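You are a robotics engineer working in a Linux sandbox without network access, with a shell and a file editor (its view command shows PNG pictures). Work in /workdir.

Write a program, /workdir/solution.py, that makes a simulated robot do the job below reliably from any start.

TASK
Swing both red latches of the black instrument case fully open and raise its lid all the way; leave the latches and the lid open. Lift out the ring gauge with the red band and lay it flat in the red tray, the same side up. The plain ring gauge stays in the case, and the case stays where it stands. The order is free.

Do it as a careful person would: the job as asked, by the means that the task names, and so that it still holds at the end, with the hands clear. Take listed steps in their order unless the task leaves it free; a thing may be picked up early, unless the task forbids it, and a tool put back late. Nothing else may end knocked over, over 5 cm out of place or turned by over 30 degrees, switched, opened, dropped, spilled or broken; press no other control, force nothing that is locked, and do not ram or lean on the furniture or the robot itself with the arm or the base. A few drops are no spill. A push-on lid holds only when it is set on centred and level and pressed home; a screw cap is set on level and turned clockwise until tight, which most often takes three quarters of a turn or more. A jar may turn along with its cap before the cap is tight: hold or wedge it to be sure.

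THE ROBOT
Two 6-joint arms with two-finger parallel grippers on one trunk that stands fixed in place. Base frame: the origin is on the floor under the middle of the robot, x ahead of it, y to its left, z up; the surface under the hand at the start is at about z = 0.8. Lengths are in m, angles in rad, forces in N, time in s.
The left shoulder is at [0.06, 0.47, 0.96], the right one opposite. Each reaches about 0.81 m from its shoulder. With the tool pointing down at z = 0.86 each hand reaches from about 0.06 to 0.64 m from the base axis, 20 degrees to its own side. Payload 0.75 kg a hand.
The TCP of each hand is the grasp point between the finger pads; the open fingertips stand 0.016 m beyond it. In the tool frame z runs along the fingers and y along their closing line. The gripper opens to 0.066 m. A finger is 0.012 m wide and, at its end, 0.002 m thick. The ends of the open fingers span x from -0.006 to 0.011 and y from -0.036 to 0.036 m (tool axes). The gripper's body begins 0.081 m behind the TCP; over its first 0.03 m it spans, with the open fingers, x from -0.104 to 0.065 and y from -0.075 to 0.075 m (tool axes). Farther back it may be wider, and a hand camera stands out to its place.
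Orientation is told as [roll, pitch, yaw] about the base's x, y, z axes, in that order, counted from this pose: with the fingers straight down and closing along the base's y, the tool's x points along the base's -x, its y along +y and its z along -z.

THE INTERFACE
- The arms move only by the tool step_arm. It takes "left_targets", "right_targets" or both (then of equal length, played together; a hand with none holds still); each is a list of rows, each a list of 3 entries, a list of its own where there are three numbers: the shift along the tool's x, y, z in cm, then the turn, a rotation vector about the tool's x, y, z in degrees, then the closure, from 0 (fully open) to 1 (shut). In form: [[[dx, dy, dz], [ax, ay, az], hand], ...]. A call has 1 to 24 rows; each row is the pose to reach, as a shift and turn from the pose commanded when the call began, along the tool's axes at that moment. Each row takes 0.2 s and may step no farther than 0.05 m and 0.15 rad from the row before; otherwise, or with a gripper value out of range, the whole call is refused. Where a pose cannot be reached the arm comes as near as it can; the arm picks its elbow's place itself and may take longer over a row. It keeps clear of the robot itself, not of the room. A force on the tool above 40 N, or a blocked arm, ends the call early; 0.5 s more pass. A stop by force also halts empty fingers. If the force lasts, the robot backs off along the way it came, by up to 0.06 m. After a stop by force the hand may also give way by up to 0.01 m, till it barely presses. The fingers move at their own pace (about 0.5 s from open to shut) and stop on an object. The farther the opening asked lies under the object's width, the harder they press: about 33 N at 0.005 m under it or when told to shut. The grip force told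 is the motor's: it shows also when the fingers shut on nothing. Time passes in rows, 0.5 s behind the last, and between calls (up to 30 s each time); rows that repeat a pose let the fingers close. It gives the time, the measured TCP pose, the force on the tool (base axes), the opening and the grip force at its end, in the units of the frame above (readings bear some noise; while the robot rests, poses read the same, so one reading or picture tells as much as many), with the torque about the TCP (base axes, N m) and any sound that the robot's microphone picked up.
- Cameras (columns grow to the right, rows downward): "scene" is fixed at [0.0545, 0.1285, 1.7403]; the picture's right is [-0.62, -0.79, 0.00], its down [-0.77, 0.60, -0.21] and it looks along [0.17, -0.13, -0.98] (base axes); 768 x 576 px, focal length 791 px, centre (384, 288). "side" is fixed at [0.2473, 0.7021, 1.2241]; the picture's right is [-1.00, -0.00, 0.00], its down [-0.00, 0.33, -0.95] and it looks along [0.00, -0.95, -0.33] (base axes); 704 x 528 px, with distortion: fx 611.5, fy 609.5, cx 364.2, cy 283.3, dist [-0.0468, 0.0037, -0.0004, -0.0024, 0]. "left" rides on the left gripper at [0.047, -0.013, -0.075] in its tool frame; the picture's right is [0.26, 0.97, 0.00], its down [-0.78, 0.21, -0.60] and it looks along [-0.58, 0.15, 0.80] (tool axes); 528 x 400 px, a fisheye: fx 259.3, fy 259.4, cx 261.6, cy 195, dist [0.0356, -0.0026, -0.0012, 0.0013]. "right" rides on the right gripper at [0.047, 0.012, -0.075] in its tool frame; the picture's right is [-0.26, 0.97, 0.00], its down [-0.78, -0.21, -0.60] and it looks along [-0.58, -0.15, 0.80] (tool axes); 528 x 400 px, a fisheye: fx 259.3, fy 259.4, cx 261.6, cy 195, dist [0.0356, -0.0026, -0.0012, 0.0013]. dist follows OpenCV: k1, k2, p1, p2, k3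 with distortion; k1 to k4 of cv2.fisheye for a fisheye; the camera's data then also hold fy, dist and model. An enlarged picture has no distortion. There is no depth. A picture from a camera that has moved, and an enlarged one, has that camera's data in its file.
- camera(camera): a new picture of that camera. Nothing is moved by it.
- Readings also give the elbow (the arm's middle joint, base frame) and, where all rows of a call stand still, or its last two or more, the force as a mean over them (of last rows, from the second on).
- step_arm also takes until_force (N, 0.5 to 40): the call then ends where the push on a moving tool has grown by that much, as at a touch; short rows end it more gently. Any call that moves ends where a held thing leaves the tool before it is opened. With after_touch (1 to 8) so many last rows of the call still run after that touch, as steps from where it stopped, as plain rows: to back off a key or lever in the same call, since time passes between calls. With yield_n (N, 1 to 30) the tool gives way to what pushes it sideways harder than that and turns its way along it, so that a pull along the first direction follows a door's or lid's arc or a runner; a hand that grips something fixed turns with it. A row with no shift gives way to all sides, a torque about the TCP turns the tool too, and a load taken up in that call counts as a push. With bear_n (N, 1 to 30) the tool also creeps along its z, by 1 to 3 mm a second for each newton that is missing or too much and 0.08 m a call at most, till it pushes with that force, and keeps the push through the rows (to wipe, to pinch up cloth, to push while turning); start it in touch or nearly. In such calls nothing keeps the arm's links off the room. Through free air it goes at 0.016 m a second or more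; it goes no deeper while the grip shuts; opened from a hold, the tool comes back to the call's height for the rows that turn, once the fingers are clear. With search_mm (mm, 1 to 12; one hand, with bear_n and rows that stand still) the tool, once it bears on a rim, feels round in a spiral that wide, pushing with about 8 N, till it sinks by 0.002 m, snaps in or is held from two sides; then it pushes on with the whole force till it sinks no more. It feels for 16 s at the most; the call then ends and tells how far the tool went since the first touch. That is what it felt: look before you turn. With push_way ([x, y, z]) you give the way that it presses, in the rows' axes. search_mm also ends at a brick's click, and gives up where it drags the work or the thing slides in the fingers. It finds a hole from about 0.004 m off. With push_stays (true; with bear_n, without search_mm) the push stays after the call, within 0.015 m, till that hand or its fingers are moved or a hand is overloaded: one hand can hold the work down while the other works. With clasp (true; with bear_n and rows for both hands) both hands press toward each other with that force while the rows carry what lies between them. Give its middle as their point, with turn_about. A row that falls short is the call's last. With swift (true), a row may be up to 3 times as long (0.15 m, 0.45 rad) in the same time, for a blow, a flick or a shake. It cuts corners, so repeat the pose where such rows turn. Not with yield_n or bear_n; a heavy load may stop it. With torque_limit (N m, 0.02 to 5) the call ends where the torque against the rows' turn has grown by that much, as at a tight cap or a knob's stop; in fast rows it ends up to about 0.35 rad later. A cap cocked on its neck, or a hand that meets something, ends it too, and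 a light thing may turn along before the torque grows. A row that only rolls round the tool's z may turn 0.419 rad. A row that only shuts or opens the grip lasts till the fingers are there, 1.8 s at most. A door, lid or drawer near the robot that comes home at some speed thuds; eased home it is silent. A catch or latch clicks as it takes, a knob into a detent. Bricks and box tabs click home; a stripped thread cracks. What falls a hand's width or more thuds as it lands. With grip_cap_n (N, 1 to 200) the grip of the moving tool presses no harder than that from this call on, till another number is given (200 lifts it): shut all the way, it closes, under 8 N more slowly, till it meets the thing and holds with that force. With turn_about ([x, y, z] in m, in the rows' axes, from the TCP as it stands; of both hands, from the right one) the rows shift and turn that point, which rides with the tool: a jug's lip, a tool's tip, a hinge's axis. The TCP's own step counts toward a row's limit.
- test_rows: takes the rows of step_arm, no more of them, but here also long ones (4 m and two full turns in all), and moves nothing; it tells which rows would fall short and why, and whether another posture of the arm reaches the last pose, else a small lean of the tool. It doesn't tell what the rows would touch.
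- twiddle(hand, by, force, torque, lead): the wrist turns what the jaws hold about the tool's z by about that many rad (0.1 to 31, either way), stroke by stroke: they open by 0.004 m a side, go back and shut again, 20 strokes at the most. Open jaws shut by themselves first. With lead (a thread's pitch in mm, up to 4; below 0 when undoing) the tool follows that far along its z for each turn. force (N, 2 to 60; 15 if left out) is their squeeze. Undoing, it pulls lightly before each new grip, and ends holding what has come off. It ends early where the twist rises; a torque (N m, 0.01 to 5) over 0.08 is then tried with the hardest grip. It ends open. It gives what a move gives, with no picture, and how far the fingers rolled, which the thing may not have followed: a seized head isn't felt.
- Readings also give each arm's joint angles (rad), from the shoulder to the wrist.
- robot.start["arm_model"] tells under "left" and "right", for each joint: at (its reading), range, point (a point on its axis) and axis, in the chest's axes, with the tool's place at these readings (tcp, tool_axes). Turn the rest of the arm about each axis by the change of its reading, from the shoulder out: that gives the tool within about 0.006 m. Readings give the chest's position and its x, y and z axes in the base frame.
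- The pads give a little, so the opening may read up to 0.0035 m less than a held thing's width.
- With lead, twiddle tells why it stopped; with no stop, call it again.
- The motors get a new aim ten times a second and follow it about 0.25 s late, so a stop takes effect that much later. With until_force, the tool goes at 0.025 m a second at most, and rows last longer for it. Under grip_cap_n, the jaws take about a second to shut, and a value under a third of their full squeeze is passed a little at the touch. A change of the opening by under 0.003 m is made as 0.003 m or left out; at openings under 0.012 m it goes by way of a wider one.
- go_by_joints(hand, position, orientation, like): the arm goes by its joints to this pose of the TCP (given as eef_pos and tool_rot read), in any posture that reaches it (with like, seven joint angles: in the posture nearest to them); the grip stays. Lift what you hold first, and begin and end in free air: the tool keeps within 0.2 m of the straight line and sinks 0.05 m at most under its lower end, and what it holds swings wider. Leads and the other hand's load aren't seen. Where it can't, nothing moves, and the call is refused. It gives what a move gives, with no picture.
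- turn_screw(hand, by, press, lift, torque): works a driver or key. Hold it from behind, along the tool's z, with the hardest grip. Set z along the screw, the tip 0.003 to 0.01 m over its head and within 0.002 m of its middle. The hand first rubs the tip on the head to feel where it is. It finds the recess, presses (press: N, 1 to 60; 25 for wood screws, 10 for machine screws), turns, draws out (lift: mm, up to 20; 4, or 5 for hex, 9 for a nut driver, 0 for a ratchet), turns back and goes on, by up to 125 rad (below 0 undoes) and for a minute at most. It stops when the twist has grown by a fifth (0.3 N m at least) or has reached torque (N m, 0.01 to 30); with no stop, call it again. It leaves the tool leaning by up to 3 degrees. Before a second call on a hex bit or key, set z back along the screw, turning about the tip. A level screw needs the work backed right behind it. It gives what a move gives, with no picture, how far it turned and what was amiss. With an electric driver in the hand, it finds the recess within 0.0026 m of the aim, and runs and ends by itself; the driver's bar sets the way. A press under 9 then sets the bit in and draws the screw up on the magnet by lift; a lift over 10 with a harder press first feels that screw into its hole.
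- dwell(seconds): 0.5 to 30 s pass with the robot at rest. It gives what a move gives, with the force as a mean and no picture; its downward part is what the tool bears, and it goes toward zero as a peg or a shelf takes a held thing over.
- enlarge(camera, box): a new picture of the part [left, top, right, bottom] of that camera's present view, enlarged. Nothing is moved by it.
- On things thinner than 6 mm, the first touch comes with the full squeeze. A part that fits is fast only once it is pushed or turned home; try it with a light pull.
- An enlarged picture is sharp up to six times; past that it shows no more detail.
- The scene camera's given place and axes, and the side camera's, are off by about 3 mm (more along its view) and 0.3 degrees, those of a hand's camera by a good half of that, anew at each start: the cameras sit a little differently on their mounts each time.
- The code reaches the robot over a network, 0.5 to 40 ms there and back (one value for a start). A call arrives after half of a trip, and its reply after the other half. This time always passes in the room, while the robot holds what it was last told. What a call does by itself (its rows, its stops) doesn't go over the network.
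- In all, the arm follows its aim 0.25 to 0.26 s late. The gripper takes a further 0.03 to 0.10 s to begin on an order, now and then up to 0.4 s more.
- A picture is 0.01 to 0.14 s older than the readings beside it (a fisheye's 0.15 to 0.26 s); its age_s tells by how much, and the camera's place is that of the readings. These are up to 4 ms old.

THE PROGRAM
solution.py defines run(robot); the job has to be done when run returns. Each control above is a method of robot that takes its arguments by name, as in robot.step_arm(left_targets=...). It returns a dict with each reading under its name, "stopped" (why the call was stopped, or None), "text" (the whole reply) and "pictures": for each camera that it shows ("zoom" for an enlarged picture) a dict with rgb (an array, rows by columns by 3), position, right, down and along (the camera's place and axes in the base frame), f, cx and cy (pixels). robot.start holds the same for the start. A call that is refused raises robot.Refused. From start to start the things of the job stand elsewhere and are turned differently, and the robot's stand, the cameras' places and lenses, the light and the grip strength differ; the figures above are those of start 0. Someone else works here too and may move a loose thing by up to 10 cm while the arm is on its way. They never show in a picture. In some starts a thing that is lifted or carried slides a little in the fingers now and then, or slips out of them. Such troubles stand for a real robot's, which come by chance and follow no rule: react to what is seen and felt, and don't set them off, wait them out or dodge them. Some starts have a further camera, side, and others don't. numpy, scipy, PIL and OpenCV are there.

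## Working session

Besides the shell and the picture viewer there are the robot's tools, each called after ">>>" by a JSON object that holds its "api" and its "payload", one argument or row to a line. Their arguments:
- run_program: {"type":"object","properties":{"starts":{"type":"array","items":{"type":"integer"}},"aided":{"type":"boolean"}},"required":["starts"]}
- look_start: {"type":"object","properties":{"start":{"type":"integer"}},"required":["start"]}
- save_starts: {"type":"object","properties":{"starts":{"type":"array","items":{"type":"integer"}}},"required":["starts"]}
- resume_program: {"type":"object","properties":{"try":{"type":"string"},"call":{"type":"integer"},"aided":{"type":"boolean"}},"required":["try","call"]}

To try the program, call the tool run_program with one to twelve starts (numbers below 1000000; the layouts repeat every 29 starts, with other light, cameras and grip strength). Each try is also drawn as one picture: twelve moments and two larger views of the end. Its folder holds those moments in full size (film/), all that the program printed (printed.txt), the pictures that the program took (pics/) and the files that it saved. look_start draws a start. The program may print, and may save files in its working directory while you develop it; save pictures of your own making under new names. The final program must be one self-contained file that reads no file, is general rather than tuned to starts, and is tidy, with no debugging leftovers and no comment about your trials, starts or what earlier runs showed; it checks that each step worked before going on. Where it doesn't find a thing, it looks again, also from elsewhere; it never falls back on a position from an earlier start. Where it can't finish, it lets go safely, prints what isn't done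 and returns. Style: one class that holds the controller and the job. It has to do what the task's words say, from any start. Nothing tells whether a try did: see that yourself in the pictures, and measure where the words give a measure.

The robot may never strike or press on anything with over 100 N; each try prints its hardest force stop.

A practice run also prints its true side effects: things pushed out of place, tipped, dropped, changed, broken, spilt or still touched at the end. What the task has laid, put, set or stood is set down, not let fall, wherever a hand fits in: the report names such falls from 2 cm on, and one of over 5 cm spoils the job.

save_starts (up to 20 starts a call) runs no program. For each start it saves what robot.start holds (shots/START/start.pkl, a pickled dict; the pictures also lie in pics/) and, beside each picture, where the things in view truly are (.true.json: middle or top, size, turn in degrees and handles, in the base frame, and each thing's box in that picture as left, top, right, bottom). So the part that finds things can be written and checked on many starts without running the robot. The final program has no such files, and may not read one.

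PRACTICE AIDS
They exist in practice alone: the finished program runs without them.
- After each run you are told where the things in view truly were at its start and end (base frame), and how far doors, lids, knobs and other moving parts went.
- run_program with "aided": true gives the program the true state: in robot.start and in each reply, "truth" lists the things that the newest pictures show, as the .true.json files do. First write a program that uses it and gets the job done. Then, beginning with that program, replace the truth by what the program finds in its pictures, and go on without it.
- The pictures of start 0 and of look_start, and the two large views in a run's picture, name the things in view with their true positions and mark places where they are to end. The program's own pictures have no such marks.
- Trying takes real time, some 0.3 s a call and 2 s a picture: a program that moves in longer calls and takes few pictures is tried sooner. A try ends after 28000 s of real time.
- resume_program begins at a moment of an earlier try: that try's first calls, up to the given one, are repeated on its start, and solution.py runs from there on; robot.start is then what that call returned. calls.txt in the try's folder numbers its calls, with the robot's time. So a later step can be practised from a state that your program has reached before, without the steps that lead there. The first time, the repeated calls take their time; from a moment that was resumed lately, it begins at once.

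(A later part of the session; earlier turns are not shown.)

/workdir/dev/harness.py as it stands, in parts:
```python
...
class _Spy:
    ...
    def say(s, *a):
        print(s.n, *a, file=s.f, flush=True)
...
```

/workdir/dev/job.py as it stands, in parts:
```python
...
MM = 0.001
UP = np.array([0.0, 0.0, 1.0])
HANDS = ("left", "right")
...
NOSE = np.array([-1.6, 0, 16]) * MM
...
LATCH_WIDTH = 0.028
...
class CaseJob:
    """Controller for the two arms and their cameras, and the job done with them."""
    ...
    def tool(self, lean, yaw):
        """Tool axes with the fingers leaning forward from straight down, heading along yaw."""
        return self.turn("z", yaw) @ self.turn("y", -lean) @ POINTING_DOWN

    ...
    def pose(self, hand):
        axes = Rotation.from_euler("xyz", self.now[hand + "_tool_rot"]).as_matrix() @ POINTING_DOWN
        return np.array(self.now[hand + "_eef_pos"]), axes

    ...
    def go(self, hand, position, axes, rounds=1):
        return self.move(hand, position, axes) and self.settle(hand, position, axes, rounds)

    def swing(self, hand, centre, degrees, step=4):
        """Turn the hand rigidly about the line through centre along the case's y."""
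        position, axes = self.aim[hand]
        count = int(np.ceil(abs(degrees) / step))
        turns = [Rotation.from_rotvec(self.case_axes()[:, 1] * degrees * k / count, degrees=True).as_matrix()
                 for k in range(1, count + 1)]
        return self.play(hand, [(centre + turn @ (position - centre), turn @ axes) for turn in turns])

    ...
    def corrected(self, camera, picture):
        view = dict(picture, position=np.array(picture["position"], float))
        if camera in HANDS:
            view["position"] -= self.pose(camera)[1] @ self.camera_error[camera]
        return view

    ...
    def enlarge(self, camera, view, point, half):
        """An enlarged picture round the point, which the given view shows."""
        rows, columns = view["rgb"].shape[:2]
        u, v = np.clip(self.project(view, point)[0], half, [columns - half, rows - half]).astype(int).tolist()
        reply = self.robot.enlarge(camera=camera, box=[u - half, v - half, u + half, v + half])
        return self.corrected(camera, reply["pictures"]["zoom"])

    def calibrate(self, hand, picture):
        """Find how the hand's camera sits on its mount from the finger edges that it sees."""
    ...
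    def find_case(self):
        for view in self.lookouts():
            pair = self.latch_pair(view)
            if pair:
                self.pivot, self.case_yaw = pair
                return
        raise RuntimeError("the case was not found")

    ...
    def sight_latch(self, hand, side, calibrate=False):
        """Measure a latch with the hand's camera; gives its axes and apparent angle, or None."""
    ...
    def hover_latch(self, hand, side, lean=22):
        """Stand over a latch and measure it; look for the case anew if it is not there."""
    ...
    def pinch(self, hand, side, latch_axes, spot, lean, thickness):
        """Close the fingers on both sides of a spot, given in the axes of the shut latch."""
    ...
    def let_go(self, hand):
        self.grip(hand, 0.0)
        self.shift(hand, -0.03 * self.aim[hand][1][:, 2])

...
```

```bash
cd /workdir; cat > dev/pr.sh <<'EOF'
cat $1/dev.txt | sed 's/, /,/g; s/   \. / /' | cut -c1-200
EOF
sh dev/pr.sh runs/010_start0 | head -62
```

```text
0 calibrate left -> None [-1.2,0.7,-0.1] | L0(0,0,0) R0(0,0,0) lid-0.0
0 calibrate right -> None [0.1,-2.7,-0.9] | L0(0,0,0) R0(0,0,0) lid-0.0
1  l 7 [219.3,421.0,1101.1] [-0.3,-10.2,-19.8] F [7,-5,9] w 0.0659 L0(0,0,0) R0(0,0,0) lid-0.0
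2  r 11 [225.1,-424.0,1100.2] [0.9,-10.4,19.9] F [8,3,6] w 0.0659 L0(0,0,0) R0(0,0,0) lid-0.0
3 find_case -> None ({[293.3,202.2,819.0],[293.9,17.2,819.0]},0.177) | L0(0,0,0) R0(0,0,0) lid-0.0
4  l 17 [279.7,21.1,893.9] [0.1,-22.0,0.3] F [-6,20,0] w 0.0659 L0(0,0,0) R0(0,0,0) lid-0.0
5  l 2 [276.7,16.6,892.9] [0.2,-22.1,0.3] F [-5,18,-1] w 0.0659 L0(0,0,0) R0(0,0,0) lid-0.0
6 calibrate left -> None [-1.5,0.7,-0.3] | L0(0,0,0) R0(0,0,0) lid-0.0
7 fit_latch right -> ([289.9,21.0,818.1],M[2.9,-1.3,1.1],-2.915)  | L0(0,0,0) R0(0,0,0) lid-0.0
7 hover_latch left right -> M[2.9,-1.3,1.1] 0.000 | L0(0,0,0) R0(0,0,0) lid-0.0
8  l 3 [276.6,16.9,875.6] [-0.6,-22.4,0.3] F [1,-5,6] w 0.05 L0(0,0,0) R0(0,0,0) lid-0.0
9  l 2 [276.3,21.8,867.6] [-0.1,-22.1,0.0] F [2,-5,6] w 0.05 L0(0,0,0) R0(0,0,0) lid-0.0
11 fit_latch right -> ([291.1,22.0,817.1],M[3.6,-1.3,1.0],-3.619)  | L0(0,0,0) R0(0,0,0) lid-0.0
12  l 3 [286.1,21.4,855.6] [-0.6,-22.6,0.2] F [1,-5,6] w 0.05 L0(0,0,0) R0(0,0,0) lid-0.0
13  l 2 [286.7,23.0,852.4] [-0.2,-22.3,0.2] F [-2,4,3] w 0.05 L0(0,0,0) R0(0,0,0) lid-0.0
14  l 2 [286.2,24.5,851.7] [0.3,-22.0,0.0] F [-3,6,2] w 0.05 L0(0,0,0) R0(0,0,0) lid-0.0
15  l 2 [285.8,25.1,852.0] [0.7,-21.9,-0.2] F [-7,18,0] w 0.05 L0(0,0,0) R0(0,0,0) lid-0.0
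16  l 2 [287.8,21.9,854.9] [0.0,-21.8,0.5] F [-6,20,0] w 0.05 L0(0,0,0) R0(0,0,0) lid-0.0
17  l 2 [288.0,21.6,854.9] [-0.1,-21.8,0.6] F [-2,4,5] w 0.0277 L0(0,0,0) R-0(0,0,0) lid-0.0
17 pinch left right -> True  | L0(0,0,0) R-0(0,0,0) lid-0.0
18  l 7 [287.7,20.0,858.8] [-0.1,1.6,0.8] F [-12,19,0] w 0.0277 L0(0,0,0) R2(0,0,0) lid-0.0
19  l 9 [272.4,19.4,852.4] [-1.0,-38.0,1.5] F [5,-5,6] w 0.0277 L0(-8,-5,0) R0(-11,-5,0) lid-0.0
20  l 2 [272.5,19.8,852.6] [-0.9,-38.1,1.5] F [0,4,-2] w 0.0657 L0(-8,-5,0) R0(-11,-5,0) lid-0.0
21  l 3 [249.0,21.9,853.9] [1.9,-37.7,-0.7] F [3,-13,-8] w 0.0657 L0(-8,-5,0) R0(-11,-5,0) lid-0.0
21 pull_latch left right -> None  | L0(-8,-5,0) R0(-11,-5,0) lid-0.0
22  l 4 [273.2,27.2,873.1] [2.5,-21.5,-0.9] F [-2,1,-9] w 0.0657 L0(-8,-5,0) R0(-11,-5,0) lid-0.0
23  l 3 [274.5,21.4,889.1] [1.1,-21.7,-0.2] F [-1,2,-11] w 0.0657 L0(-8,-5,0) R0(-11,-5,0) lid-0.0
24 calibrate left -> None [-1.5,0.7,-0.3] | L0(-8,-5,0) R0(-11,-5,0) lid-0.0
25 fit_latch right -> ([279.3,16.1,818.4],M[2.7,-1.2,0.4],-2.741)  | L0(-8,-5,0) R0(-11,-5,0) lid-0.0
25 hover_latch left right -> M[2.7,-1.2,0.4] 0.174 | L0(-8,-5,0) R0(-11,-5,0) lid-0.0
26  l 3 [267.8,14.9,892.5] [0.1,-22.2,0.3] F [-4,14,1] w 0.0498 L0(-8,-5,0) R0(-11,-5,0) lid-0.0
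27  l 3 [267.5,12.8,873.6] [-0.7,-22.5,0.6] F [1,-3,6] w 0.0498 L0(-8,-5,0) R0(-11,-5,0) lid-0.0
29 fit_latch right -> ([279.9,16.9,817.3],M[3.2,-1.3,0.1],-3.177)  | L0(-8,-5,0) R0(-11,-5,0) lid-0.0
30  l 3 [274.9,15.6,854.2] [-0.8,-22.4,0.4] F [1,-4,6] w 0.0498 L0(-8,-5,0) R0(-11,-5,0) lid-0.0
31  l 2 [275.9,17.8,852.0] [-0.1,-22.2,0.2] F [-3,7,3] w 0.0498 L0(-8,-5,0) R0(-11,-5,0) lid-0.0
32  l 2 [275.6,19.2,851.9] [0.2,-22.1,0.1] F [-3,10,2] w 0.0498 L0(-8,-5,0) R0(-11,-5,0) lid-0.0
33  l 2 [275.3,20.4,852.2] [0.7,-22.0,0.1] F [-4,17,0] w 0.0498 L0(-8,-5,0) R0(-11,-5,0) lid-0.0
34  l 2 [276.0,17.1,857.1] [0.4,-22.1,0.3] F [-5,20,0] w 0.0498 L0(-8,-5,0) R0(-11,-5,0) lid-0.0
35  l 2 [276.2,16.9,857.1] [0.4,-22.1,0.2] F [-2,8,4] w 0.0277 L0(-9,-5,0) R0(-11,-5,0) lid-0.0
35 pinch left right -> True  | L0(-9,-5,0) R0(-11,-5,0) lid-0.0
36  l 7 [277.2,15.1,860.5] [-0.3,1.3,-0.1] F [-8,17,1] w 0.0277 L0(-8,-4,0) R0(-12,-4,0) lid-0.0
37  l 9 [260.1,15.8,853.9] [-0.8,-38.3,1.2] F [6,-4,7] w 0.0277 L0(-20,-8,0) R0(-23,-8,0) lid-0.0
38  l 2 [260.4,16.4,854.0] [-0.6,-38.4,1.3] F [0,4,-1] w 0.0657 L0(-20,-8,0) R0(-23,-8,0) lid-0.0
39  l 3 [234.7,18.7,853.4] [2.7,-37.9,-1.3] F [1,-13,-7] w 0.0657 L0(-20,-8,0) R0(-23,-8,0) lid-0.0
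39 pull_latch left right -> None  | L0(-20,-8,0) R0(-23,-8,0) lid-0.0
40  l 4 [261.0,22.8,872.7] [2.4,-21.8,-1.0] F [-1,2,-10] w 0.0657 L0(-20,-8,0) R0(-23,-8,0) lid-0.0
41  l 3 [262.8,15.4,891.0] [1.1,-21.9,0.0] F [-1,2,-10] w 0.0657 L0(-20,-8,0) R0(-23,-8,0) lid-0.0
42 calibrate left -> None [-1.6,0.6,-0.3] | L0(-20,-8,0) R0(-23,-8,0) lid-0.0
43 fit_latch right -> ([267.3,12.8,818.5],M[2.6,-1.1,0.4],-2.576)  | L0(-20,-8,0) R0(-23,-8,0) lid-0.0
43 hover_latch left right -> M[2.6,-1.1,0.4] 0.339 | L0(-20,-8,0) R0(-23,-8,0) lid-0.0
44  l 3 [257.6,9.5,891.7] [-0.1,-22.3,0.3] F [0,0,4] w 0.0498 L0(-20,-8,0) R0(-23,-8,0) lid-0.0
45  l 3 [255.7,10.6,873.5] [-0.4,-22.3,0.6] F [3,-5,6] w 0.0498 L0(-20,-8,0) R0(-23,-8,0) lid-0.0
47 fit_latch right -> ([267.4,13.2,817.4],M[3.2,-1.3,0.1],-3.210)  | L0(-20,-8,0) R0(-23,-8,0) lid-0.0
48  l 3 [261.5,13.7,853.4] [-0.5,-22.4,0.3] F [0,-5,5] w 0.0498 L0(-20,-8,0) R0(-23,-8,0) lid-0.0
49  l 2 [262.7,16.0,851.7] [0.0,-22.2,0.1] F [-5,12,2] w 0.0498 L0(-20,-8,0) R0(-23,-8,0) lid-0.0
50  l 2 [263.1,15.7,852.6] [0.5,-22.1,-0.1] F [-6,20,1] w 0.0498 L0(-20,-8,0) R0(-23,-8,0) lid-0.0
51  l 2 [263.6,14.1,855.4] [0.4,-22.1,0.1] F [-4,20,0] w 0.0498 L0(-20,-8,0) R0(-23,-8,0) lid-0.0
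52  l 2 [263.4,12.5,855.1] [-0.1,-22.0,0.3] F [-3,8,4] w 0.0498 L0(-20,-8,0) R0(-23,-8,0) lid-0.0
53  l 2 [263.4,12.5,855.0] [-0.1,-21.9,0.4] F [-2,9,4] w 0.0276 L0(-21,-9,0) R0(-23,-9,0) lid-0.0
53 pinch left right -> True  | L0(-21,-9,0) R0(-23,-9,0) lid-0.0
54  l 7 [263.9,11.2,859.0] [0.0,1.5,0.0] F [-7,15,3] w 0.0277 L0(-21,-9,0) R0(-24,-9,0) lid-0.0
55  l 9 [250.0,9.9,851.5] [-0.9,-38.6,1.9] F [5,-4,10] w 0.0276 L0(-31,-14,0) R0(-33,-14,0) lid-0.0
```

```bash
cd /workdir; sh dev/pr.sh runs/010_start19 | grep -v calibrate | cut -c1-150| head -130
```

```text
1  l 9 [221.9,420.8,1099.0] [-0.7,-10.4,-19.9] F [6,-4,6] w 0.0659 L0(0,0,0) R0(0,0,0) lid-0.0
2  r 8 [220.9,-419.8,1101.3] [0.4,-10.8,19.8] F [7,4,8] w 0.0659 L0(0,0,0) R0(0,0,0) lid-0.0
3 find_case -> None ({[388.6,123.2,819.0],[389.6,-62.3,819.0]},0.302) | L0(0,0,0) R0(0,0,0) lid-0.0
4  r 16 [372.2,-64.9,895.0] [0.0,-21.8,0.4] F [-9,-17,-2] w 0.0659 L0(0,0,0) R0(0,0,0) lid-0.0
5  r 2 [372.0,-62.0,893.4] [0.0,-22.0,0.3] F [-9,-16,0] w 0.0659 L0(0,0,0) R0(0,0,0) lid-0.0
7 fit_latch right -> ([396.2,-79.5,820.1],M[-0.3,-1.7,-2.9],0.275)  | L0(0,0,0) R0(0,0,0) lid-0.0
7 hover_latch right right -> M[-0.3,-1.7,-2.9] 0.000 | L0(0,0,0) R0(0,0,0) lid-0.0
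8  r 3 [382.1,-72.8,876.8] [0.7,-22.6,0.2] F [2,5,6] w 0.0499 L0(0,0,0) R0(0,0,0) lid-0.0
9  r 2 [383.7,-80.0,870.1] [0.2,-22.2,0.3] F [0,1,4] w 0.0499 L0(0,0,0) R0(0,0,0) lid-0.0
11 fit_latch right -> ([396.5,-78.3,819.0],M[-0.2,-2.2,-3.2],0.228)  | L0(0,0,0) R0(0,0,0) lid-0.0
12  r 3 [387.7,-81.4,852.4] [-0.6,-21.8,0.7] F [-10,-12,3] w 0.0499 L0(0,0,0) R0(0,0,0) lid-0.0
13  r 2 [390.4,-76.9,855.4] [0.4,-22.0,0.0] F [-12,-16,0] w 0.0499 L0(0,0,0) R0(0,0,0) lid-0.0
14  r 2 [390.4,-76.6,855.5] [0.4,-22.0,-0.1] F [-10,-10,0] w 0.0499 L0(0,0,0) R0(0,0,0) lid-0.0
15  r 2 [390.5,-77.0,855.6] [0.1,-22.0,0.3] F [-8,-8,1] w 0.0499 L0(0,0,0) R0(0,0,0) lid-0.0
16  r 2 [390.5,-76.9,855.6] [0.1,-22.0,0.3] F [-7,-6,1] w 0.0499 L0(0,0,0) R0(0,0,0) lid-0.0
17  r 2 [391.4,-77.3,855.8] [0.0,-22.0,0.4] F [-8,-9,0] w 0.0278 L0(-1,-2,0) R0(1,-2,0) lid-0.0 ring[0.484,-0.031,0.814]t0
17 pinch right right -> True  | L0(-1,-2,0) R0(1,-2,0) lid-0.0 ring[0.484,-0.031,0.814]t0
18  r 7 [392.6,-82.6,855.4] [-1.3,1.8,-0.1] F [-19,-20,0] w 0.0278 L0(-1,-5,0) R8(6,-4,0) lid-0.0 ring[0.489,-0.031,0.814]t0
19  r 9 [374.3,-77.5,847.8] [0.3,-38.1,-0.3] F [7,10,1] w 0.0278 L0(0,-4,0) R48(5,-4,0) lid-0.0 ring[0.488,-0.031,0.814]t0
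20  r 2 [373.6,-78.7,846.6] [-0.1,-38.1,0.2] F [4,9,0] w 0.0656 L0(0,-4,0) R48(5,-4,0) lid-0.0 ring[0.488,-0.031,0.814]t0
21  r 3 [355.6,-80.5,861.7] [-1.2,-37.7,0.9] F [7,15,-6] w 0.0656 L0(0,-4,0) R48(5,-4,0) lid-0.0 ring[0.488,-0.031,0.814]t0
21 pull_latch right right -> None  | L0(0,-4,0) R48(5,-4,0) lid-0.0 ring[0.488,-0.031,0.814]t0
22  r 4 [376.2,-79.7,887.3] [-0.9,-21.9,0.5] F [-8,-10,-5] w 0.0656 L0(0,-4,0) R48(5,-4,0) lid-0.0 ring[0.488,-0.031,0.814]t0
23  r 2 [379.4,-78.1,891.5] [-0.5,-21.6,0.5] F [-5,-8,-6] w 0.0656 L0(0,-4,0) R48(5,-4,0) lid-0.0 ring[0.488,-0.031,0.814]t0
25 fit_latch right -> ([403.1,-83.5,819.3],M[-49.8,-2.1,-1.5],49.838)  | L0(0,-4,0) R48(5,-4,0) lid-0.0 ring[0.488,-0.031,0.814]t0
25 hover_latch right right -> M[-49.8,-2.1,-1.5] 49.562 | L0(0,-4,0) R48(5,-4,0) lid-0.0 ring[0.488,-0.031,0.814]t0
26  r 2 [379.7,-77.7,891.7] [-0.2,-21.7,0.4] F [3,6,-1] w 0.001 L0(0,-4,0) R48(5,-4,0) lid-0.0 ring[0.488,-0.031,0.814]t0
27  r 3 [378.7,-81.8,869.5] [-0.1,-15.2,0.3] F [-9,-10,2] w 0.001 L0(0,-4,0) R48(5,-4,0) lid-0.0 ring[0.488,-0.031,0.814]t0
28  r 2 [380.7,-82.4,867.5] [0.0,-15.2,0.2] F [-7,-8,2] w 0.001 L0(0,-4,0) R48(5,-4,0) lid-0.0 ring[0.488,-0.031,0.814]t0
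29  r 10 [378.4,-79.5,843.1] [1.0,-15.9,0.0] F [3,4,14] w 0.0013 L0(0,-4,0) R80(5,-4,0) lid-0.0 ring[0.488,-0.031,0.814]t0
30  r 5 [372.1,-87.8,863.6] [-1.7,-14.1,0.4] F [-2,-4,-10] w 0.001 L0(-1,-4,0) R80(5,-4,0) lid-0.0 ring[0.488,-0.031,0.814]t0
30 press_latch right right -> None  | L0(-1,-4,0) R80(5,-4,0) lid-0.0 ring[0.488,-0.031,0.814]t0
31  r 3 [386.6,-84.2,882.3] [-1.4,-20.9,0.5] F [12,17,-1] w 0.0659 L0(-1,-4,0) R80(5,-4,0) lid-0.0 ring[0.488,-0.031,0.814]t0
32  r 2 [386.0,-83.7,893.4] [-0.3,-21.9,0.4] F [12,17,-1] w 0.0659 L0(-1,-4,0) R80(5,-4,0) lid-0.0 ring[0.488,-0.031,0.814]t0
34 fit_latch right -> ([403.4,-83.8,817.9],M[-65.1,-2.8,-1.6],65.074)  | L0(-1,-4,0) R80(5,-4,0) lid-0.0 ring[0.488,-0.031,0.814]t0
34 hover_latch right right -> M[-65.1,-2.8,-1.6] 64.799 | L0(-1,-4,0) R80(5,-4,0) lid-0.0 ring[0.488,-0.031,0.814]t0
35  r 2 [385.8,-83.9,893.4] [-0.2,-21.9,0.2] F [10,15,-2] w 0.0013 L0(-1,-4,0) R80(5,-4,0) lid-0.0 ring[0.488,-0.031,0.814]t0
36  r 3 [375.0,-84.2,860.5] [-0.1,-15.0,0.2] F [-7,-9,2] w 0.0013 L0(-1,-4,0) R80(5,-4,0) lid-0.0 ring[0.488,-0.031,0.814]t0
37  r 2 [375.8,-83.2,858.2] [-0.2,-14.9,0.2] F [-10,-15,1] w 0.0013 L0(-1,-4,0) R80(5,-4,0) lid-0.0 ring[0.488,-0.031,0.814]t0
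38  r 2 [376.0,-82.9,858.4] [-0.2,-15.0,0.2] F [-9,-15,1] w 0.0013 L0(-1,-4,0) R80(5,-4,0) lid-0.0 ring[0.488,-0.031,0.814]t0
39  r 10 [376.8,-76.8,843.5] [0.9,-16.0,0.0] F [4,5,14] w 0.0019 L0(-1,-4,0) R80(5,-4,0) lid-0.0 ring[0.488,-0.031,0.814]t0
40  r 5 [370.8,-84.3,863.9] [-1.8,-14.1,0.5] F [-2,-4,-9] w 0.0013 L0(-1,-5,0) R80(5,-5,0) lid-0.0 ring[0.488,-0.031,0.814]t0
40 press_latch right right -> None  | L0(-1,-5,0) R80(5,-5,0) lid-0.0 ring[0.488,-0.031,0.814]t0
41  r 3 [387.1,-85.4,880.1] [-1.1,-21.0,0.3] F [12,18,-2] w 0.0659 L0(-1,-5,0) R80(5,-5,0) lid-0.0 ring[0.488,-0.031,0.814]t0
42  r 2 [385.2,-84.4,890.2] [-0.6,-21.7,0.5] F [7,9,-6] w 0.0659 L0(-1,-5,0) R80(5,-5,0) lid-0.0 ring[0.488,-0.031,0.814]t0
44 fit_latch right -> ([402.6,-83.8,818.7],M[-82.1,-2.6,-1.4],82.071)  | L0(-1,-5,0) R80(5,-5,0) lid-0.0 ring[0.488,-0.031,0.814]t0
44 hover_latch right right -> M[-82.1,-2.6,-1.4] 81.795 | L0(-1,-5,0) R80(5,-5,0) lid-0.0 ring[0.488,-0.031,0.814]t0
45  r 5 [335.4,-85.5,970.1] [-1.4,-21.9,1.2] F [-1,-3,-9] w 0.0659 L0(-1,-5,0) R80(5,-5,0) lid-0.0 ring[0.488,-0.031,0.814]t0
46  r 11 [219.6,-420.0,1096.9] [0.5,-9.7,19.7] F [2,3,-7] w 0.0659 L0(-1,-5,0) R80(5,-5,0) lid-0.0 ring[0.488,-0.031,0.814]t0
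47  l 15 [369.9,125.4,895.4] [-0.2,-21.7,0.4] F [-7,11,1] w 0.0659 L0(-1,-5,0) R80(5,-5,0) lid-0.0 ring[0.488,-0.031,0.814]t0
48  l 2 [372.0,122.0,893.1] [-0.1,-22.0,0.5] F [-6,12,1] w 0.0659 L0(-1,-5,0) R80(5,-5,0) lid-0.0 ring[0.488,-0.031,0.814]t0
50 fit_latch left -> ([383.3,109.9,817.4],M[3.3,-2.1,6.4],-3.274)  | L0(-1,-5,0) R80(5,-5,0) lid-0.0 ring[0.488,-0.031,0.814]t0
50 hover_latch left left -> M[3.3,-2.1,6.4] 0.000 | L0(-1,-5,0) R80(5,-5,0) lid-0.0 ring[0.488,-0.031,0.814]t0
51  l 3 [371.0,112.6,869.2] [-0.1,-21.9,0.4] F [-7,10,3] w 0.0499 L0(-1,-5,0) R80(5,-5,0) lid-0.0 ring[0.488,-0.031,0.814]t0
52  l 2 [370.9,110.8,867.8] [-0.1,-21.9,0.4] F [-7,12,2] w 0.0499 L0(-1,-5,0) R80(5,-5,0) lid-0.0 ring[0.488,-0.031,0.814]t0
54 fit_latch left -> ([384.0,111.5,816.3],M[4.1,-2.3,6.0],-4.057)  | L0(-1,-5,0) R80(5,-5,0) lid-0.0 ring[0.488,-0.031,0.814]t0
55  l 3 [377.5,109.9,854.3] [-0.3,-22.0,0.2] F [-7,9,3] w 0.0499 L0(-1,-5,0) R80(5,-5,0) lid-0.0 ring[0.488,-0.031,0.814]t0
56  l 2 [380.0,112.1,853.2] [-0.2,-21.9,0.6] F [-10,11,2] w 0.0499 L0(-1,-5,0) R80(5,-5,0) lid-0.0 ring[0.488,-0.031,0.814]t0
57  l 2 [380.6,112.1,853.5] [-0.4,-21.8,1.1] F [-7,9,1] w 0.0282 L0(-1,-5,0) R80(5,-5,0) lid-0.0 ring[0.488,-0.031,0.814]t0
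57 pinch left left -> True  | L0(-1,-5,0) R80(5,-5,0) lid-0.0 ring[0.488,-0.031,0.814]t0
58  l 7 [382.1,113.2,857.1] [-0.1,1.5,2.6] F [-12,13,3] w 0.0278 L6(1,0,0) R80(0,0,0) lid-0.0 ring[0.485,-0.03,0.814]t0
59  l 9 [362.7,115.7,841.9] [-0.8,-37.5,3.1] F [3,1,1] w 0.0278 L40(1,-5,0) R80(1,-5,0) lid-0.0 ring[0.485,-0.035,0.814]t0
60  l 2 [361.0,113.3,842.5] [0.1,-37.9,1.1] F [0,0,0] w 0.0656 L40(1,-5,0) R80(1,-5,0) lid-0.0 ring[0.485,-0.035,0.814]t0
61  l 4 [342.5,113.4,857.0] [1.3,-37.6,0.0] F [7,-12,-7] w 0.0656 L40(1,-5,0) R80(1,-5,0) lid-0.0 ring[0.485,-0.035,0.814]t0
61 pull_latch left left -> None  | L40(1,-5,0) R80(1,-5,0) lid-0.0 ring[0.485,-0.035,0.814]t0
62  l 4 [364.0,113.4,881.5] [1.1,-21.6,-0.1] F [-2,3,-8] w 0.0656 L40(1,-5,0) R80(1,-5,0) lid-0.0 ring[0.485,-0.035,0.814]t0
63  l 2 [365.6,112.1,885.7] [0.8,-21.4,-0.2] F [0,0,-9] w 0.0656 L40(1,-5,0) R80(1,-5,0) lid-0.0 ring[0.485,-0.035,0.814]t0
65 fit_latch left -> ([386.2,110.9,818.0],M[-41.0,-1.7,4.9],40.988)  | L40(1,-5,0) R80(1,-5,0) lid-0.0 ring[0.485,-0.035,0.814]t0
65 hover_latch left left -> M[-41.0,-1.7,4.9] 44.262 | L40(1,-5,0) R80(1,-5,0) lid-0.0 ring[0.485,-0.035,0.814]t0
66  l 2 [366.0,112.0,887.0] [0.6,-21.2,-0.1] F [3,-8,-6] w 0.0026 L40(1,-5,0) R80(1,-5,0) lid-0.0 ring[0.485,-0.035,0.814]t0
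67  l 3 [365.9,110.4,871.9] [-0.2,-15.2,0.3] F [-9,11,0] w 0.0026 L40(1,-5,0) R80(1,-5,0) lid-0.0 ring[0.485,-0.035,0.814]t0
68  l 2 [367.0,110.7,867.8] [0.1,-15.0,0.4] F [-7,7,2] w 0.0026 L40(1,-5,0) R80(1,-5,0) lid-0.0 ring[0.485,-0.035,0.814]t0
69  l 10 [358.8,105.7,843.8] [-0.7,-15.6,0.6] F [-1,-2,19] w 0.0032 L80(1,-5,0) R80(2,-5,0) lid-0.0 ring[0.486,-0.035,0.814]t0
70  l 5 [354.7,111.2,866.4] [1.5,-13.9,-0.1] F [0,-1,-8] w 0.0026 L80(1,-5,0) R80(2,-5,0) lid-0.0 ring[0.486,-0.035,0.814]t0
70 press_latch left left -> None  | L80(1,-5,0) R80(2,-5,0) lid-0.0 ring[0.486,-0.035,0.814]t0
71  l 3 [368.9,112.8,882.3] [0.9,-21.0,0.2] F [9,-13,-2] w 0.0659 L80(1,-5,0) R80(2,-5,0) lid-0.0 ring[0.486,-0.035,0.814]t0
72  l 2 [367.8,111.9,889.6] [0.9,-21.5,0.2] F [4,-7,-4] w 0.0659 L80(1,-5,0) R80(2,-5,0) lid-0.0 ring[0.486,-0.035,0.814]t0
74 fit_latch left -> ([386.5,109.3,816.7],M[-78.6,-2.4,4.6],78.551)  | L80(1,-5,0) R80(2,-5,0) lid-0.0 ring[0.486,-0.035,0.814]t0
74 hover_latch left left -> M[-78.6,-2.4,4.6] 81.825 | L80(1,-5,0) R80(2,-5,0) lid-0.0 ring[0.486,-0.035,0.814]t0
75  l 2 [368.2,109.3,890.4] [0.1,-21.8,0.3] F [-1,0,0] w 0.0659 L80(1,-5,0) R80(2,-5,0) lid-0.0 ring[0.486,-0.035,0.814]t0
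76  l 2 [368.3,109.2,890.5] [0.0,-21.8,0.3] F [-4,7,-2] w 0.0659 L80(1,-5,0) R80(2,-5,0) lid-0.0 ring[0.486,-0.035,0.814]t0
78 fit_latch left -> ([385.9,109.8,815.3],M[-78.7,-2.3,4.4],78.691)  | L80(1,-5,0) R80(2,-5,0) lid-0.0 ring[0.486,-0.035,0.814]t0
78 hover_latch left left -> M[-78.7,-2.3,4.4] 81.964 | L80(1,-5,0) R80(2,-5,0) lid-0.0 ring[0.486,-0.035,0.814]t0
79  l 5 [374.6,109.4,869.6] [-1.4,-45.1,1.7] F [0,-2,4] w 0.0499 L80(1,-5,0) R80(2,-5,0) lid-0.0 ring[0.486,-0.035,0.814]t0
80  l 2 [370.5,110.9,862.6] [-0.4,-45.2,0.6] F [2,-2,4] w 0.0499 L80(1,-5,0) R80(2,-5,0) lid-0.0 ring[0.486,-0.035,0.814]t0
82 fit_latch left -> ([389.8,116.9,812.6],M[-78.8,-2.4,4.4],78.824)  | L80(1,-5,0) R80(2,-5,0) lid-0.0 ring[0.486,-0.035,0.814]t0
83  l 3 [380.4,117.0,845.0] [-1.0,-45.2,1.1] F [-1,-3,5] w 0.0499 L80(1,-5,0) R80(2,-5,0) lid-0.0 ring[0.486,-0.035,0.814]t0
84  l 2 [380.7,119.3,842.5] [-0.1,-44.7,0.3] F [-4,1,4] w 0.0499 L80(1,-5,0) R80(2,-5,0) lid-0.0 ring[0.486,-0.035,0.814]t0
85  l 2 [380.7,119.2,842.3] [-0.1,-44.6,0.2] F [-6,7,2] w 0.0499 L80(1,-5,0) R80(2,-5,0) lid-0.0 ring[0.486,-0.035,0.814]t0
86  l 2 [382.1,117.5,845.3] [0.1,-44.8,0.2] F [-8,10,2] w 0.0499 L80(3,-5,0) R80(2,-5,0) lid-0.0 ring[0.486,-0.035,0.814]t0
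87  l 2 [383.1,118.3,845.4] [0.2,-44.9,0.1] F [-5,4,2] w 0.0237 L80(3,-5,0) R80(2,-5,0) lid0.0 ring[0.486,-0.035,0.814]t0
87 pinch left left -> True  | L80(3,-5,0) R80(2,-5,0) lid0.0 ring[0.486,-0.035,0.814]t0
88  l 13 [425.5,113.6,954.3] [0.0,-9.0,-1.0] F [-14,11,-5] w 0.0237 L80(8,2,0) R80(3,2,0) lid33.6 ring[0.488,-0.031,0.814]t0
89  l 2 [428.4,116.5,954.4] [0.0,-9.1,-0.4] F [-3,1,2] w 0.0659 L80(9,2,0) R80(3,2,0) lid33.5 ring[0.488,-0.031,0.814]t0
90  l 5 [383.1,119.0,951.4] [1.4,-8.3,0.0] F [13,-14,1] w 0.0659 L80(9,2,0) R80(3,2,0) lid33.3 ring[0.488,-0.031,0.814]t0
90 lift_lid left left -> True  | L80(9,2,0) R80(3,2,0) lid33.3 ring[0.488,-0.031,0.814]t0
91  l 11 [364.4,81.1,931.6] [-2.3,-71.8,2.9] F [2,-2,6] w 0.0013 L80(9,2,0) R80(3,2,0) lid33.3 ring[0.488,-0.031,0.814]t0
92  l 2 [363.0,81.9,925.4] [-1.3,-72.2,1.6] F [2,-2,3] w 0.0013 L80(9,2,0) R80(3,2,0) lid33.3 ring[0.488,-0.031,0.814]t0
93  l 5 [409.8,83.0,899.1] [0.2,-72.0,0.1] F [-5,10,4] w 0.0013 L80(9,2,0) R80(3,2,0) lid33.3 ring[0.488,-0.031,0.814]t0
94  l 21 [603.4,79.9,986.9] [-1.2,-71.9,1.0] F [-19,15,3] w 0.001 L80(17,8,0) R80(4,8,0) lid100.0 ring[0.491,-0.028,0.814]t0
95  l 2 [606.3,76.9,986.8] [-1.7,-71.8,1.4] F [-26,17,3] w 0.0013 L80(17,-6,0) R80(14,-6,0) lid100.0 ring[0.499,-0.037,0.814]t0
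96  l 2 [609.1,74.3,986.3] [-1.8,-71.8,1.3] F [-29,18,4] w 0.0022 L80(15,-18,3) R80(21,-18,3) lid100.0 ring[0.503,-0.045,0.815]t1
97  l 2 [612.1,70.8,986.1] [-2.0,-71.8,1.2] F [-28,16,5] w 0.0019 L80(16,-40,4) R80(37,-39,4) lid100.0 ring[0.515,-0.058,0.816]t1
98  l 2 [615.0,67.6,986.0] [-2.1,-71.9,0.9] F [-29,14,3] w 0.0016 L80(18,-57,4) R80(50,-54,4) lid100.0 ring[0.525,-0.068,0.816]t1
99  l 8 [531.6,82.0,982.5] [3.5,-70.6,-3.0] F [12,-14,-5] w 0.0013 L80(18,-57,0) R80(50,-54,0) lid100.0 ring[0.525,-0.068,0.814]t0
99 push_lid left left -> None  | L80(18,-57,0) R80(50,-54,0) lid100.0 ring[0.525,-0.068,0.814]t0
100  l 5 [482.1,81.6,1065.2] [2.8,-71.2,-2.4] F [10,-14,-1] w 0.0013 L80(18,-57,0) R80(50,-54,0) lid100.0 ring[0.525,-0.068,0.814]t0
101  l 12 [221.7,420.4,1099.7] [-0.8,-10.7,-19.9] F [6,-5,6] w 0.0659 L80(18,-57,0) R80(50,-54,0) lid100.0 ring[0.525,-0.068,0.814]t0
104  l 18 [440.2,19.1,913.7] [-0.4,-29.6,0.0] F [-9,18,-2] w 0.0659 L80(18,-57,0) R80(50,-54,0) lid100.0 ring[0.525,-0.068,0.814]t0
105  l 2 [441.3,16.1,909.8] [0.1,-29.9,-0.1] F [-9,18,-1] w 0.0659 L80(18,-57,0) R80(50,-54,0) lid100.0 ring[0.525,-0.068,0.814]t0
107  l 4 [471.4,-32.2,861.8] [-0.1,-30.0,0.3] F [-16,26,0] w 0.0659 L80(18,-57,0) R80(50,-54,0) lid100.0 ring[0.525,-0.068,0.814]t0
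108  l 2 [471.2,-32.5,861.7] [-0.1,-30.0,0.3] F [-13,21,1] w 0.0659 L80(18,-57,0) R80(50,-54,0) lid100.0 ring[0.525,-0.068,0.814]t0
111  l 5 [419.6,-33.4,918.8] [1.7,-29.0,-0.8] F [16,-27,0] w 0.0659 L80(18,-57,0) R80(50,-54,0) lid100.0 ring[0.525,-0.068,0.814]t0
112  l 15 [220.3,421.5,1096.5] [-0.9,-9.9,-19.8] F [3,-4,-5] w 0.0659 L80(18,-57,0) R80(50,-54,0) lid100.0 ring[0.525,-0.068,0.814]t0
```

```bash
cd /workdir; sh dev/pr.sh runs/010_start11 | grep -A3 -B3 "^[0-9]* pinch" | grep -v '^--' | cut -c1-120| head -48;  sh dev/pr.sh runs/010_start11 | grep fit_latch | cut -c1-120 | head -14
```

```text
11  r 3 [447.5,-67.6,856.3] [0.1,-21.6,-0.1] F [-12,-13,2] w 0.0501 L0(0,0,0) R0(0,0,0) lid-0.0
12  r 2 [450.0,-69.5,856.7] [0.1,-21.7,-0.2] F [-9,-10,2] w 0.0501 L0(0,0,0) R0(0,0,0) lid-0.0
13  r 2 [450.2,-69.4,856.7] [0.0,-21.6,0.2] F [-11,-13,2] w 0.0279 L0(0,0,0) R0(0,0,0) lid-0.0
13 pinch right right -> True  | L0(0,0,0) R0(0,0,0) lid-0.0
14  r 7 [451.1,-71.3,856.5] [-0.8,2.0,-0.8] F [-25,-24,-2] w 0.0279 L0(2,1,0) R2(2,1,0) lid-0.0
15  r 9 [439.8,-66.7,858.6] [1.1,-39.4,-0.6] F [15,17,8] w 0.0279 L0(-3,-1,0) R0(-1,-1,0) lid-0.0
16  r 2 [431.5,-67.9,851.9] [0.6,-38.4,-0.5] F [3,5,3] w 0.0659 L0(-3,-1,0) R0(-1,-1,0) lid-0.0
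29  r 2 [449.0,-70.1,857.3] [0.3,-22.0,-0.1] F [1,2,4] w 0.0499 L0(-3,-1,0) R0(-1,-1,0) lid-0.0
30  r 2 [449.3,-71.3,856.9] [-0.1,-22.4,0.1] F [4,5,5] w 0.0499 L0(-3,-1,0) R0(-1,-1,0) lid-0.0
31  r 2 [449.2,-71.2,856.6] [-0.2,-22.5,0.3] F [3,3,6] w 0.0279 L0(-3,-2,0) R0(-1,-2,0) lid-0.0
31 pinch right right -> True  | L0(-3,-2,0) R0(-1,-2,0) lid-0.0
32  r 7 [446.4,-74.5,855.0] [-0.9,1.6,0.7] F [-23,-23,-1] w 0.0279 L0(-4,-2,0) R6(-2,-2,0) lid-0.0
33  r 9 [423.7,-67.3,846.4] [-0.4,-38.1,0.5] F [0,9,8] w 0.0276 L0(-3,-2,0) R44(-1,-2,0) lid-0.0
34  r 2 [425.9,-69.9,845.2] [-0.4,-38.4,0.4] F [3,6,3] w 0.0657 L0(-3,-2,0) R44(-1,-2,0) lid-0.0
62  l 2 [447.8,123.4,852.6] [0.0,-21.7,0.3] F [-12,15,1] w 0.0501 L0(-3,-2,0) R80(-1,-2,0) lid-0.0
63  l 2 [448.6,122.6,853.1] [0.0,-21.7,0.3] F [-12,14,0] w 0.0501 L0(-3,-2,0) R80(-1,-2,0) lid-0.0
64  l 2 [448.6,122.1,853.2] [0.1,-21.8,0.3] F [-1,1,5] w 0.0277 L0(-3,0,0) R80(-2,0,0) lid-0.0
64 pinch left left -> True  | L0(-3,0,0) R80(-2,0,0) lid-0.0
65  l 7 [447.7,119.0,858.0] [0.1,1.3,1.3] F [-20,15,4] w 0.0278 L1(-3,1,0) R80(-4,1,0) lid-0.0
66  l 9 [440.4,126.4,851.3] [-0.5,-39.1,1.9] F [16,-11,6] w 0.0276 L0(-9,0,0) R80(-7,0,0) lid-0.0
67  l 2 [429.8,119.5,847.8] [-0.3,-38.4,0.6] F [1,-1,3] w 0.0655 L0(-9,0,0) R80(-7,0,0) lid-0.0
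79  l 2 [442.9,124.8,852.9] [0.0,-22.1,0.2] F [-12,14,1] w 0.0495 L0(-9,0,0) R80(-7,0,0) lid-0.0
80  l 2 [442.7,123.6,853.4] [0.1,-21.8,-0.2] F [-11,12,0] w 0.0495 L0(-9,0,0) R80(-7,0,0) lid-0.0
81  l 2 [442.8,123.4,853.3] [-0.1,-21.8,-0.1] F [-3,2,5] w 0.0277 L-0(-8,1,0) R80(-7,1,0) lid-0.0
81 pinch left left -> True  | L-0(-8,1,0) R80(-7,1,0) lid-0.0
82  l 7 [442.1,121.1,858.2] [0.0,1.8,1.4] F [-20,14,4] w 0.0277 L1(-8,3,0) R80(-9,3,0) lid-0.0
83  l 9 [435.4,128.0,851.5] [-0.2,-38.9,1.7] F [15,-10,7] w 0.0276 L0(-14,2,0) R80(-12,2,0) lid-0.0
84  l 2 [424.9,122.4,847.0] [-0.2,-38.2,0.5] F [4,-6,3] w 0.066 L0(-14,2,0) R80(-12,2,0) lid-0.0
94  l 3 [434.0,129.2,848.4] [-0.1,-21.6,0.0] F [-9,9,2] w 0.0501 L0(-14,2,0) R80(-12,2,0) lid-0.0
95  l 2 [437.9,125.7,852.9] [-0.3,-22.0,0.1] F [-13,13,1] w 0.0501 L0(-14,2,0) R80(-12,2,0) lid-0.0
96  l 2 [437.6,125.3,852.7] [-0.4,-21.9,0.2] F [-12,14,0] w 0.0277 L-0(-14,3,0) R80(-13,3,0) lid-0.0
96 pinch left left -> True  | L-0(-14,3,0) R80(-13,3,0) lid-0.0
97  l 7 [437.1,123.2,857.1] [-0.2,1.2,1.1] F [-17,12,3] w 0.0276 L0(-13,5,0) R80(-15,5,0) lid-0.0
98  l 9 [429.9,130.0,850.7] [-1.1,-39.2,2.4] F [16,-11,6] w 0.0276 L0(-19,4,0) R80(-18,4,0) lid-0.0
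99  l 2 [420.6,123.9,848.1] [-0.9,-38.6,1.2] F [3,-4,4] w 0.0655 L0(-19,4,0) R80(-18,4,0) lid-0.0
112  l 2 [432.6,127.0,852.7] [-0.1,-21.7,-0.2] F [-5,5,3] w 0.0495 L0(-19,4,0) R80(-18,4,0) lid-0.0
113  l 2 [433.2,127.5,853.1] [-0.3,-22.0,0.6] F [-1,2,1] w 0.0495 L0(-19,4,0) R80(-18,4,0) lid-0.0
114  l 2 [433.6,127.6,853.2] [-0.2,-22.2,0.6] F [2,-4,4] w 0.0277 L-0(-19,5,0) R80(-18,5,0) lid-0.0
114 pinch left left -> True  | L-0(-19,5,0) R80(-18,5,0) lid-0.0
115  l 7 [431.1,126.8,858.2] [0.2,1.6,1.5] F [-20,14,3] w 0.0278 L1(-20,8,0) R80(-22,8,0) lid-0.0
116  l 9 [423.0,132.3,852.2] [-0.8,-39.0,2.6] F [14,-7,6] w 0.0276 L0(-27,6,0) R80(-26,6,0) lid-0.0
117  l 2 [422.6,132.3,851.8] [-0.9,-38.7,2.7] F [-2,2,0] w 0.0655 L0(-27,6,0) R80(-26,6,0) lid-0.0
128  l 2 [422.6,132.8,849.4] [-0.2,-21.8,0.0] F [-11,12,1] w 0.0495 L0(-27,6,0) R80(-26,6,0) lid-0.0
129  l 2 [424.7,130.4,852.4] [-0.3,-21.9,0.1] F [-12,14,1] w 0.0495 L0(-27,6,0) R80(-26,6,0) lid-0.0
130  l 2 [424.8,130.4,852.4] [0.0,-21.7,0.2] F [-11,13,1] w 0.0276 L-0(-27,8,0) R80(-27,8,0) lid-0.0
130 pinch left left -> True  | L-0(-27,8,0) R80(-27,8,0) lid-0.0
131  l 7 [424.3,128.7,856.8] [0.2,1.6,1.3] F [-18,13,3] w 0.0278 L1(-26,10,0) R80(-29,10,0) lid-0.0
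132  l 9 [417.1,134.8,851.1] [-0.6,-38.9,2.4] F [14,-8,6] w 0.0276 L0(-33,9,0) R80(-33,9,0) lid-0.0
7 fit_latch right -> ([456.2,-71.5,820.4],M[-1.4,-2.0,0.6],1.414)  | L0(0,0,0) R0(0,0,0) lid-0.0
10 fit_latch right -> ([455.4,-70.4,820.1],M[-0.9,-1.8,1.1],0.897)  | L0(0,0,0) R0(0,0,0) lid-0.0
21 fit_latch right -> ([455.6,-72.6,820.5],M[-1.4,-1.9,1.4],1.407)  | L0(-3,-1,0) R0(-1,-1,0) lid-0.0
25 fit_latch right -> ([454.2,-71.7,819.6],M[-0.9,-1.8,1.6],0.918)  | L0(-3,-1,0) R0(-1,-1,0) lid-0.0
39 fit_latch right -> ([455.7,-73.0,820.0],M[-47.1,-1.9,1.3],47.087)  | L0(-3,-2,0) R44(-1,-2,0) lid-0.0
49 fit_latch right -> ([456.4,-73.0,819.1],M[-82.9,-1.8,1.3],82.852)  | L0(-3,-2,0) R80(-1,-2,0) lid-0.0
55 fit_latch left -> ([450.5,121.0,816.1],M[3.3,0.2,3.2],-3.277)  | L0(-3,-2,0) R80(-1,-2,0) lid-0.0
59 fit_latch left -> ([452.0,122.0,815.8],M[3.7,0.5,3.3],-3.687)  | L0(-3,-2,0) R80(-1,-2,0) lid-0.0
72 fit_latch left -> ([445.8,123.1,817.0],M[2.9,0.3,3.5],-2.890)  | L0(-9,0,0) R80(-7,0,0) lid-0.0
76 fit_latch left -> ([446.6,124.0,815.6],M[3.4,0.5,3.8],-3.360)  | L0(-9,0,0) R80(-7,0,0) lid-0.0
89 fit_latch left -> ([440.1,125.2,816.1],M[2.8,0.4,3.4],-2.847)  | L0(-14,2,0) R80(-12,2,0) lid-0.0
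93 fit_latch left -> ([441.7,125.8,816.0],M[3.3,0.5,3.5],-3.303)  | L0(-14,2,0) R80(-12,2,0) lid-0.0
104 fit_latch left -> ([434.5,127.0,816.0],M[3.0,0.4,3.4],-2.951)  | L0(-19,4,0) R80(-18,4,0) lid-0.0
108 fit_latch left -> ([436.1,127.6,815.9],M[3.3,0.5,3.6],-3.323)  | L0(-19,4,0) R80(-18,4,0) lid-0.0
```

```bash
cd /workdir
cat > dev/mk.sh <<'EOF'
cd /workdir; cat dev/job.py ${1:+dev/$1.py} dev/harness.py > solution.py; python3 -c "import solution"
EOF
cat > dev/e7.py <<'EOF'


def _side(self, p, w=40):
    s = self.robot.start['pictures']['side']; self.enlarge('side', self.corrected('side', s), p, w)
def _run(self):
    for hand in HANDS: self.calibrate(hand, self.robot.start["pictures"][hand])
    self.find_case(); h = side = 'left'; obs = []
    L = self.hover_latch(h, side)
    for sd in ('left', 'right'):
      for lean, yaw, up in ((22, 0, .06), (-2, 0, .06), (10, 0, .06), (45, 0, .06), (22, -20, .06), (22, 20, .06), (60, 0, .07), (22, 0, .12), (22, 0, .06)):
        if sd == 'right' and (lean, yaw) not in ((22, -20), (45, 0)): continue
        axes = self.tool(lean, yaw)
        self.go(h, self.pivot[sd] + [-0.015, 0, up] - axes @ NOSE, axes, 0)
        seen = self.sight_latch(h, sd)
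        if seen: obs.append(dict(side=sd, lean=lean, yaw=yaw, now={k: v for k, v in self.now.items() if k.startswith(h)}, pivot=self.pivot[sd], axes=seen[0], T=self.robot.T[sd + ' case latch']))
    pickle.dump(obs, open('obs.pkl', 'wb'))
    L = self.hover_latch(h, side)
    self.pinch(h, side, L, np.array([2, 0, 23]) * MM, 22, LATCH_WIDTH)
    F = self.pivot[side] + .036 * UP
    for k in range(6):
        seen = self.sight_latch(h, side); _side(self, F)
        p, R = self.pose(h)
        if seen: self.robot.say('nose in latch', np.round(seen[0].T @ (p + R @ NOSE - self.pivot[side]) * 1000, 1), 'cmd-p', np.round((self.aim[h][0] - p) * 1000, 1))
        if self.robot.T[side + ' case latch']['now'] > 5: break
        self.swing(h, F, 8)
    self.let_go(h)
CaseJob.run = _run
EOF
sh dev/mk.sh e7
```

```text
(no output)
```

>>> {"api": "run_program", "payload": {
  "starts": [11],
  "aided": true
}}

```text
start 11: the program ran to its end; ended at 50 s after 75 calls; force stops 0; side effects: extenso case lid was not taken as far as it goes; picture: runs/011_start11/film.png
truly, at the start (base frame, m): left case latch middle [0.449, 0.112, 0.836], turned to 0.0 degrees (shut 0.0, open 80.0); right case latch middle [0.449, -0.072, 0.836], turned to 0.0 degrees (shut 0.0, open 80.0); instrument case lid middle [0.548, 0.02, 0.85], turned to -0.0 degrees (shut 0.0, open 100.0); scrap tray middle [0.446, -0.217, 0.812], turned 72.0 degrees; thread ring gauge middle [0.548, 0.07, 0.814], turned -88.0 degrees; instrument case middle [0.541, 0.02, 0.818], turned -90.0 degrees; projector lamp switch middle [0.585, -0.2, 0.86], turned to -0.0 degrees (shut 0.0, open 70.0); projector focus dial middle [0.585, -0.28, 0.86], turned to -0.0 degrees (shut 0.0, open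 200.0)
truly, at the end (base frame, m): left case latch middle [0.448, 0.115, 0.836], turned to 7.4 degrees (shut 0.0, open 80.0); right case latch middle [0.447, -0.069, 0.836], turned to 0.0 degrees (shut 0.0, open 80.0); instrument case lid middle [0.547, 0.021, 0.85], turned to -0.0 degrees (shut 0.0, open 100.0); scrap tray middle [0.446, -0.217, 0.812], turned 72.0 degrees; thread ring gauge middle [0.548, 0.071, 0.814], turned -89.0 degrees; instrument case middle [0.541, 0.022, 0.818], turned -91.0 degrees; middle window bench drawer middle [0.541, 0.15, 0.666], slid to 0.0 (shut 0.0, open 0.38); plain impact blank middle [0.45, 0.405, 0.809], turned -86.0 degrees; plain impact blank middle [0.49, 0.405, 0.809], turned -87.0 degrees; plain impact blank middle [0.53, 0.405, 0.809], turned -88.0 degrees; notching machine wheel middle [0.76, 0.104, 0.923], turned to 0.0 degrees (shut 0.0, open 720.0); projector lamp switch middle [0.585, -0.2, 0.86], turned to -0.0 degrees (shut 0.0, open 70.0); steel specimen tray middle [0.49, 0.45, 0.808], turned -90.0 degrees; notched impact bar middle [0.45, 0.495, 0.809], turned -89.0 degrees; notched impact bar middle [0.49, 0.495, 0.809], turned -92.0 degrees; notched impact bar middle [0.53, 0.495, 0.809], turned -94.0 degrees
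truly, parts that move: left case latch turns from 0 (shut) to 80 (open) degrees: 0 at the start, 0 to 7.4 on the way, 7.4 at the end; right case latch turns from 0 (shut) to 80 (open) degrees: 0 at the start, 0 to 0 on the way, 0 at the end; instrument case lid turns from 0 (shut) to 100 (open) degrees: -0 at the start, -0 to -0 on the way, -0 at the end; projector lamp switch turns from 0 (shut) to 70 (open) degrees: -0 at the start, -0 to -0 on the way, -0 at the end; projector focus dial turns from 0 (shut) to 200 (open) degrees: -0 at the start, -0 to -0 on the way, -0 at the end; middle window bench drawer slides from 0 (shut) to 380 (open) mm: 0 at the start, 0 to 0 on the way, 0 at the end; notching machine wheel turns from 0 (shut) to 720 (open) degrees: 0 at the start, 0 to 0 on the way, 0 at the end; notching machine clamp lever turns from 0 (shut) to 70 (open) degrees: 0 at the start, 0 to 0 on the way, 0 at the end
```

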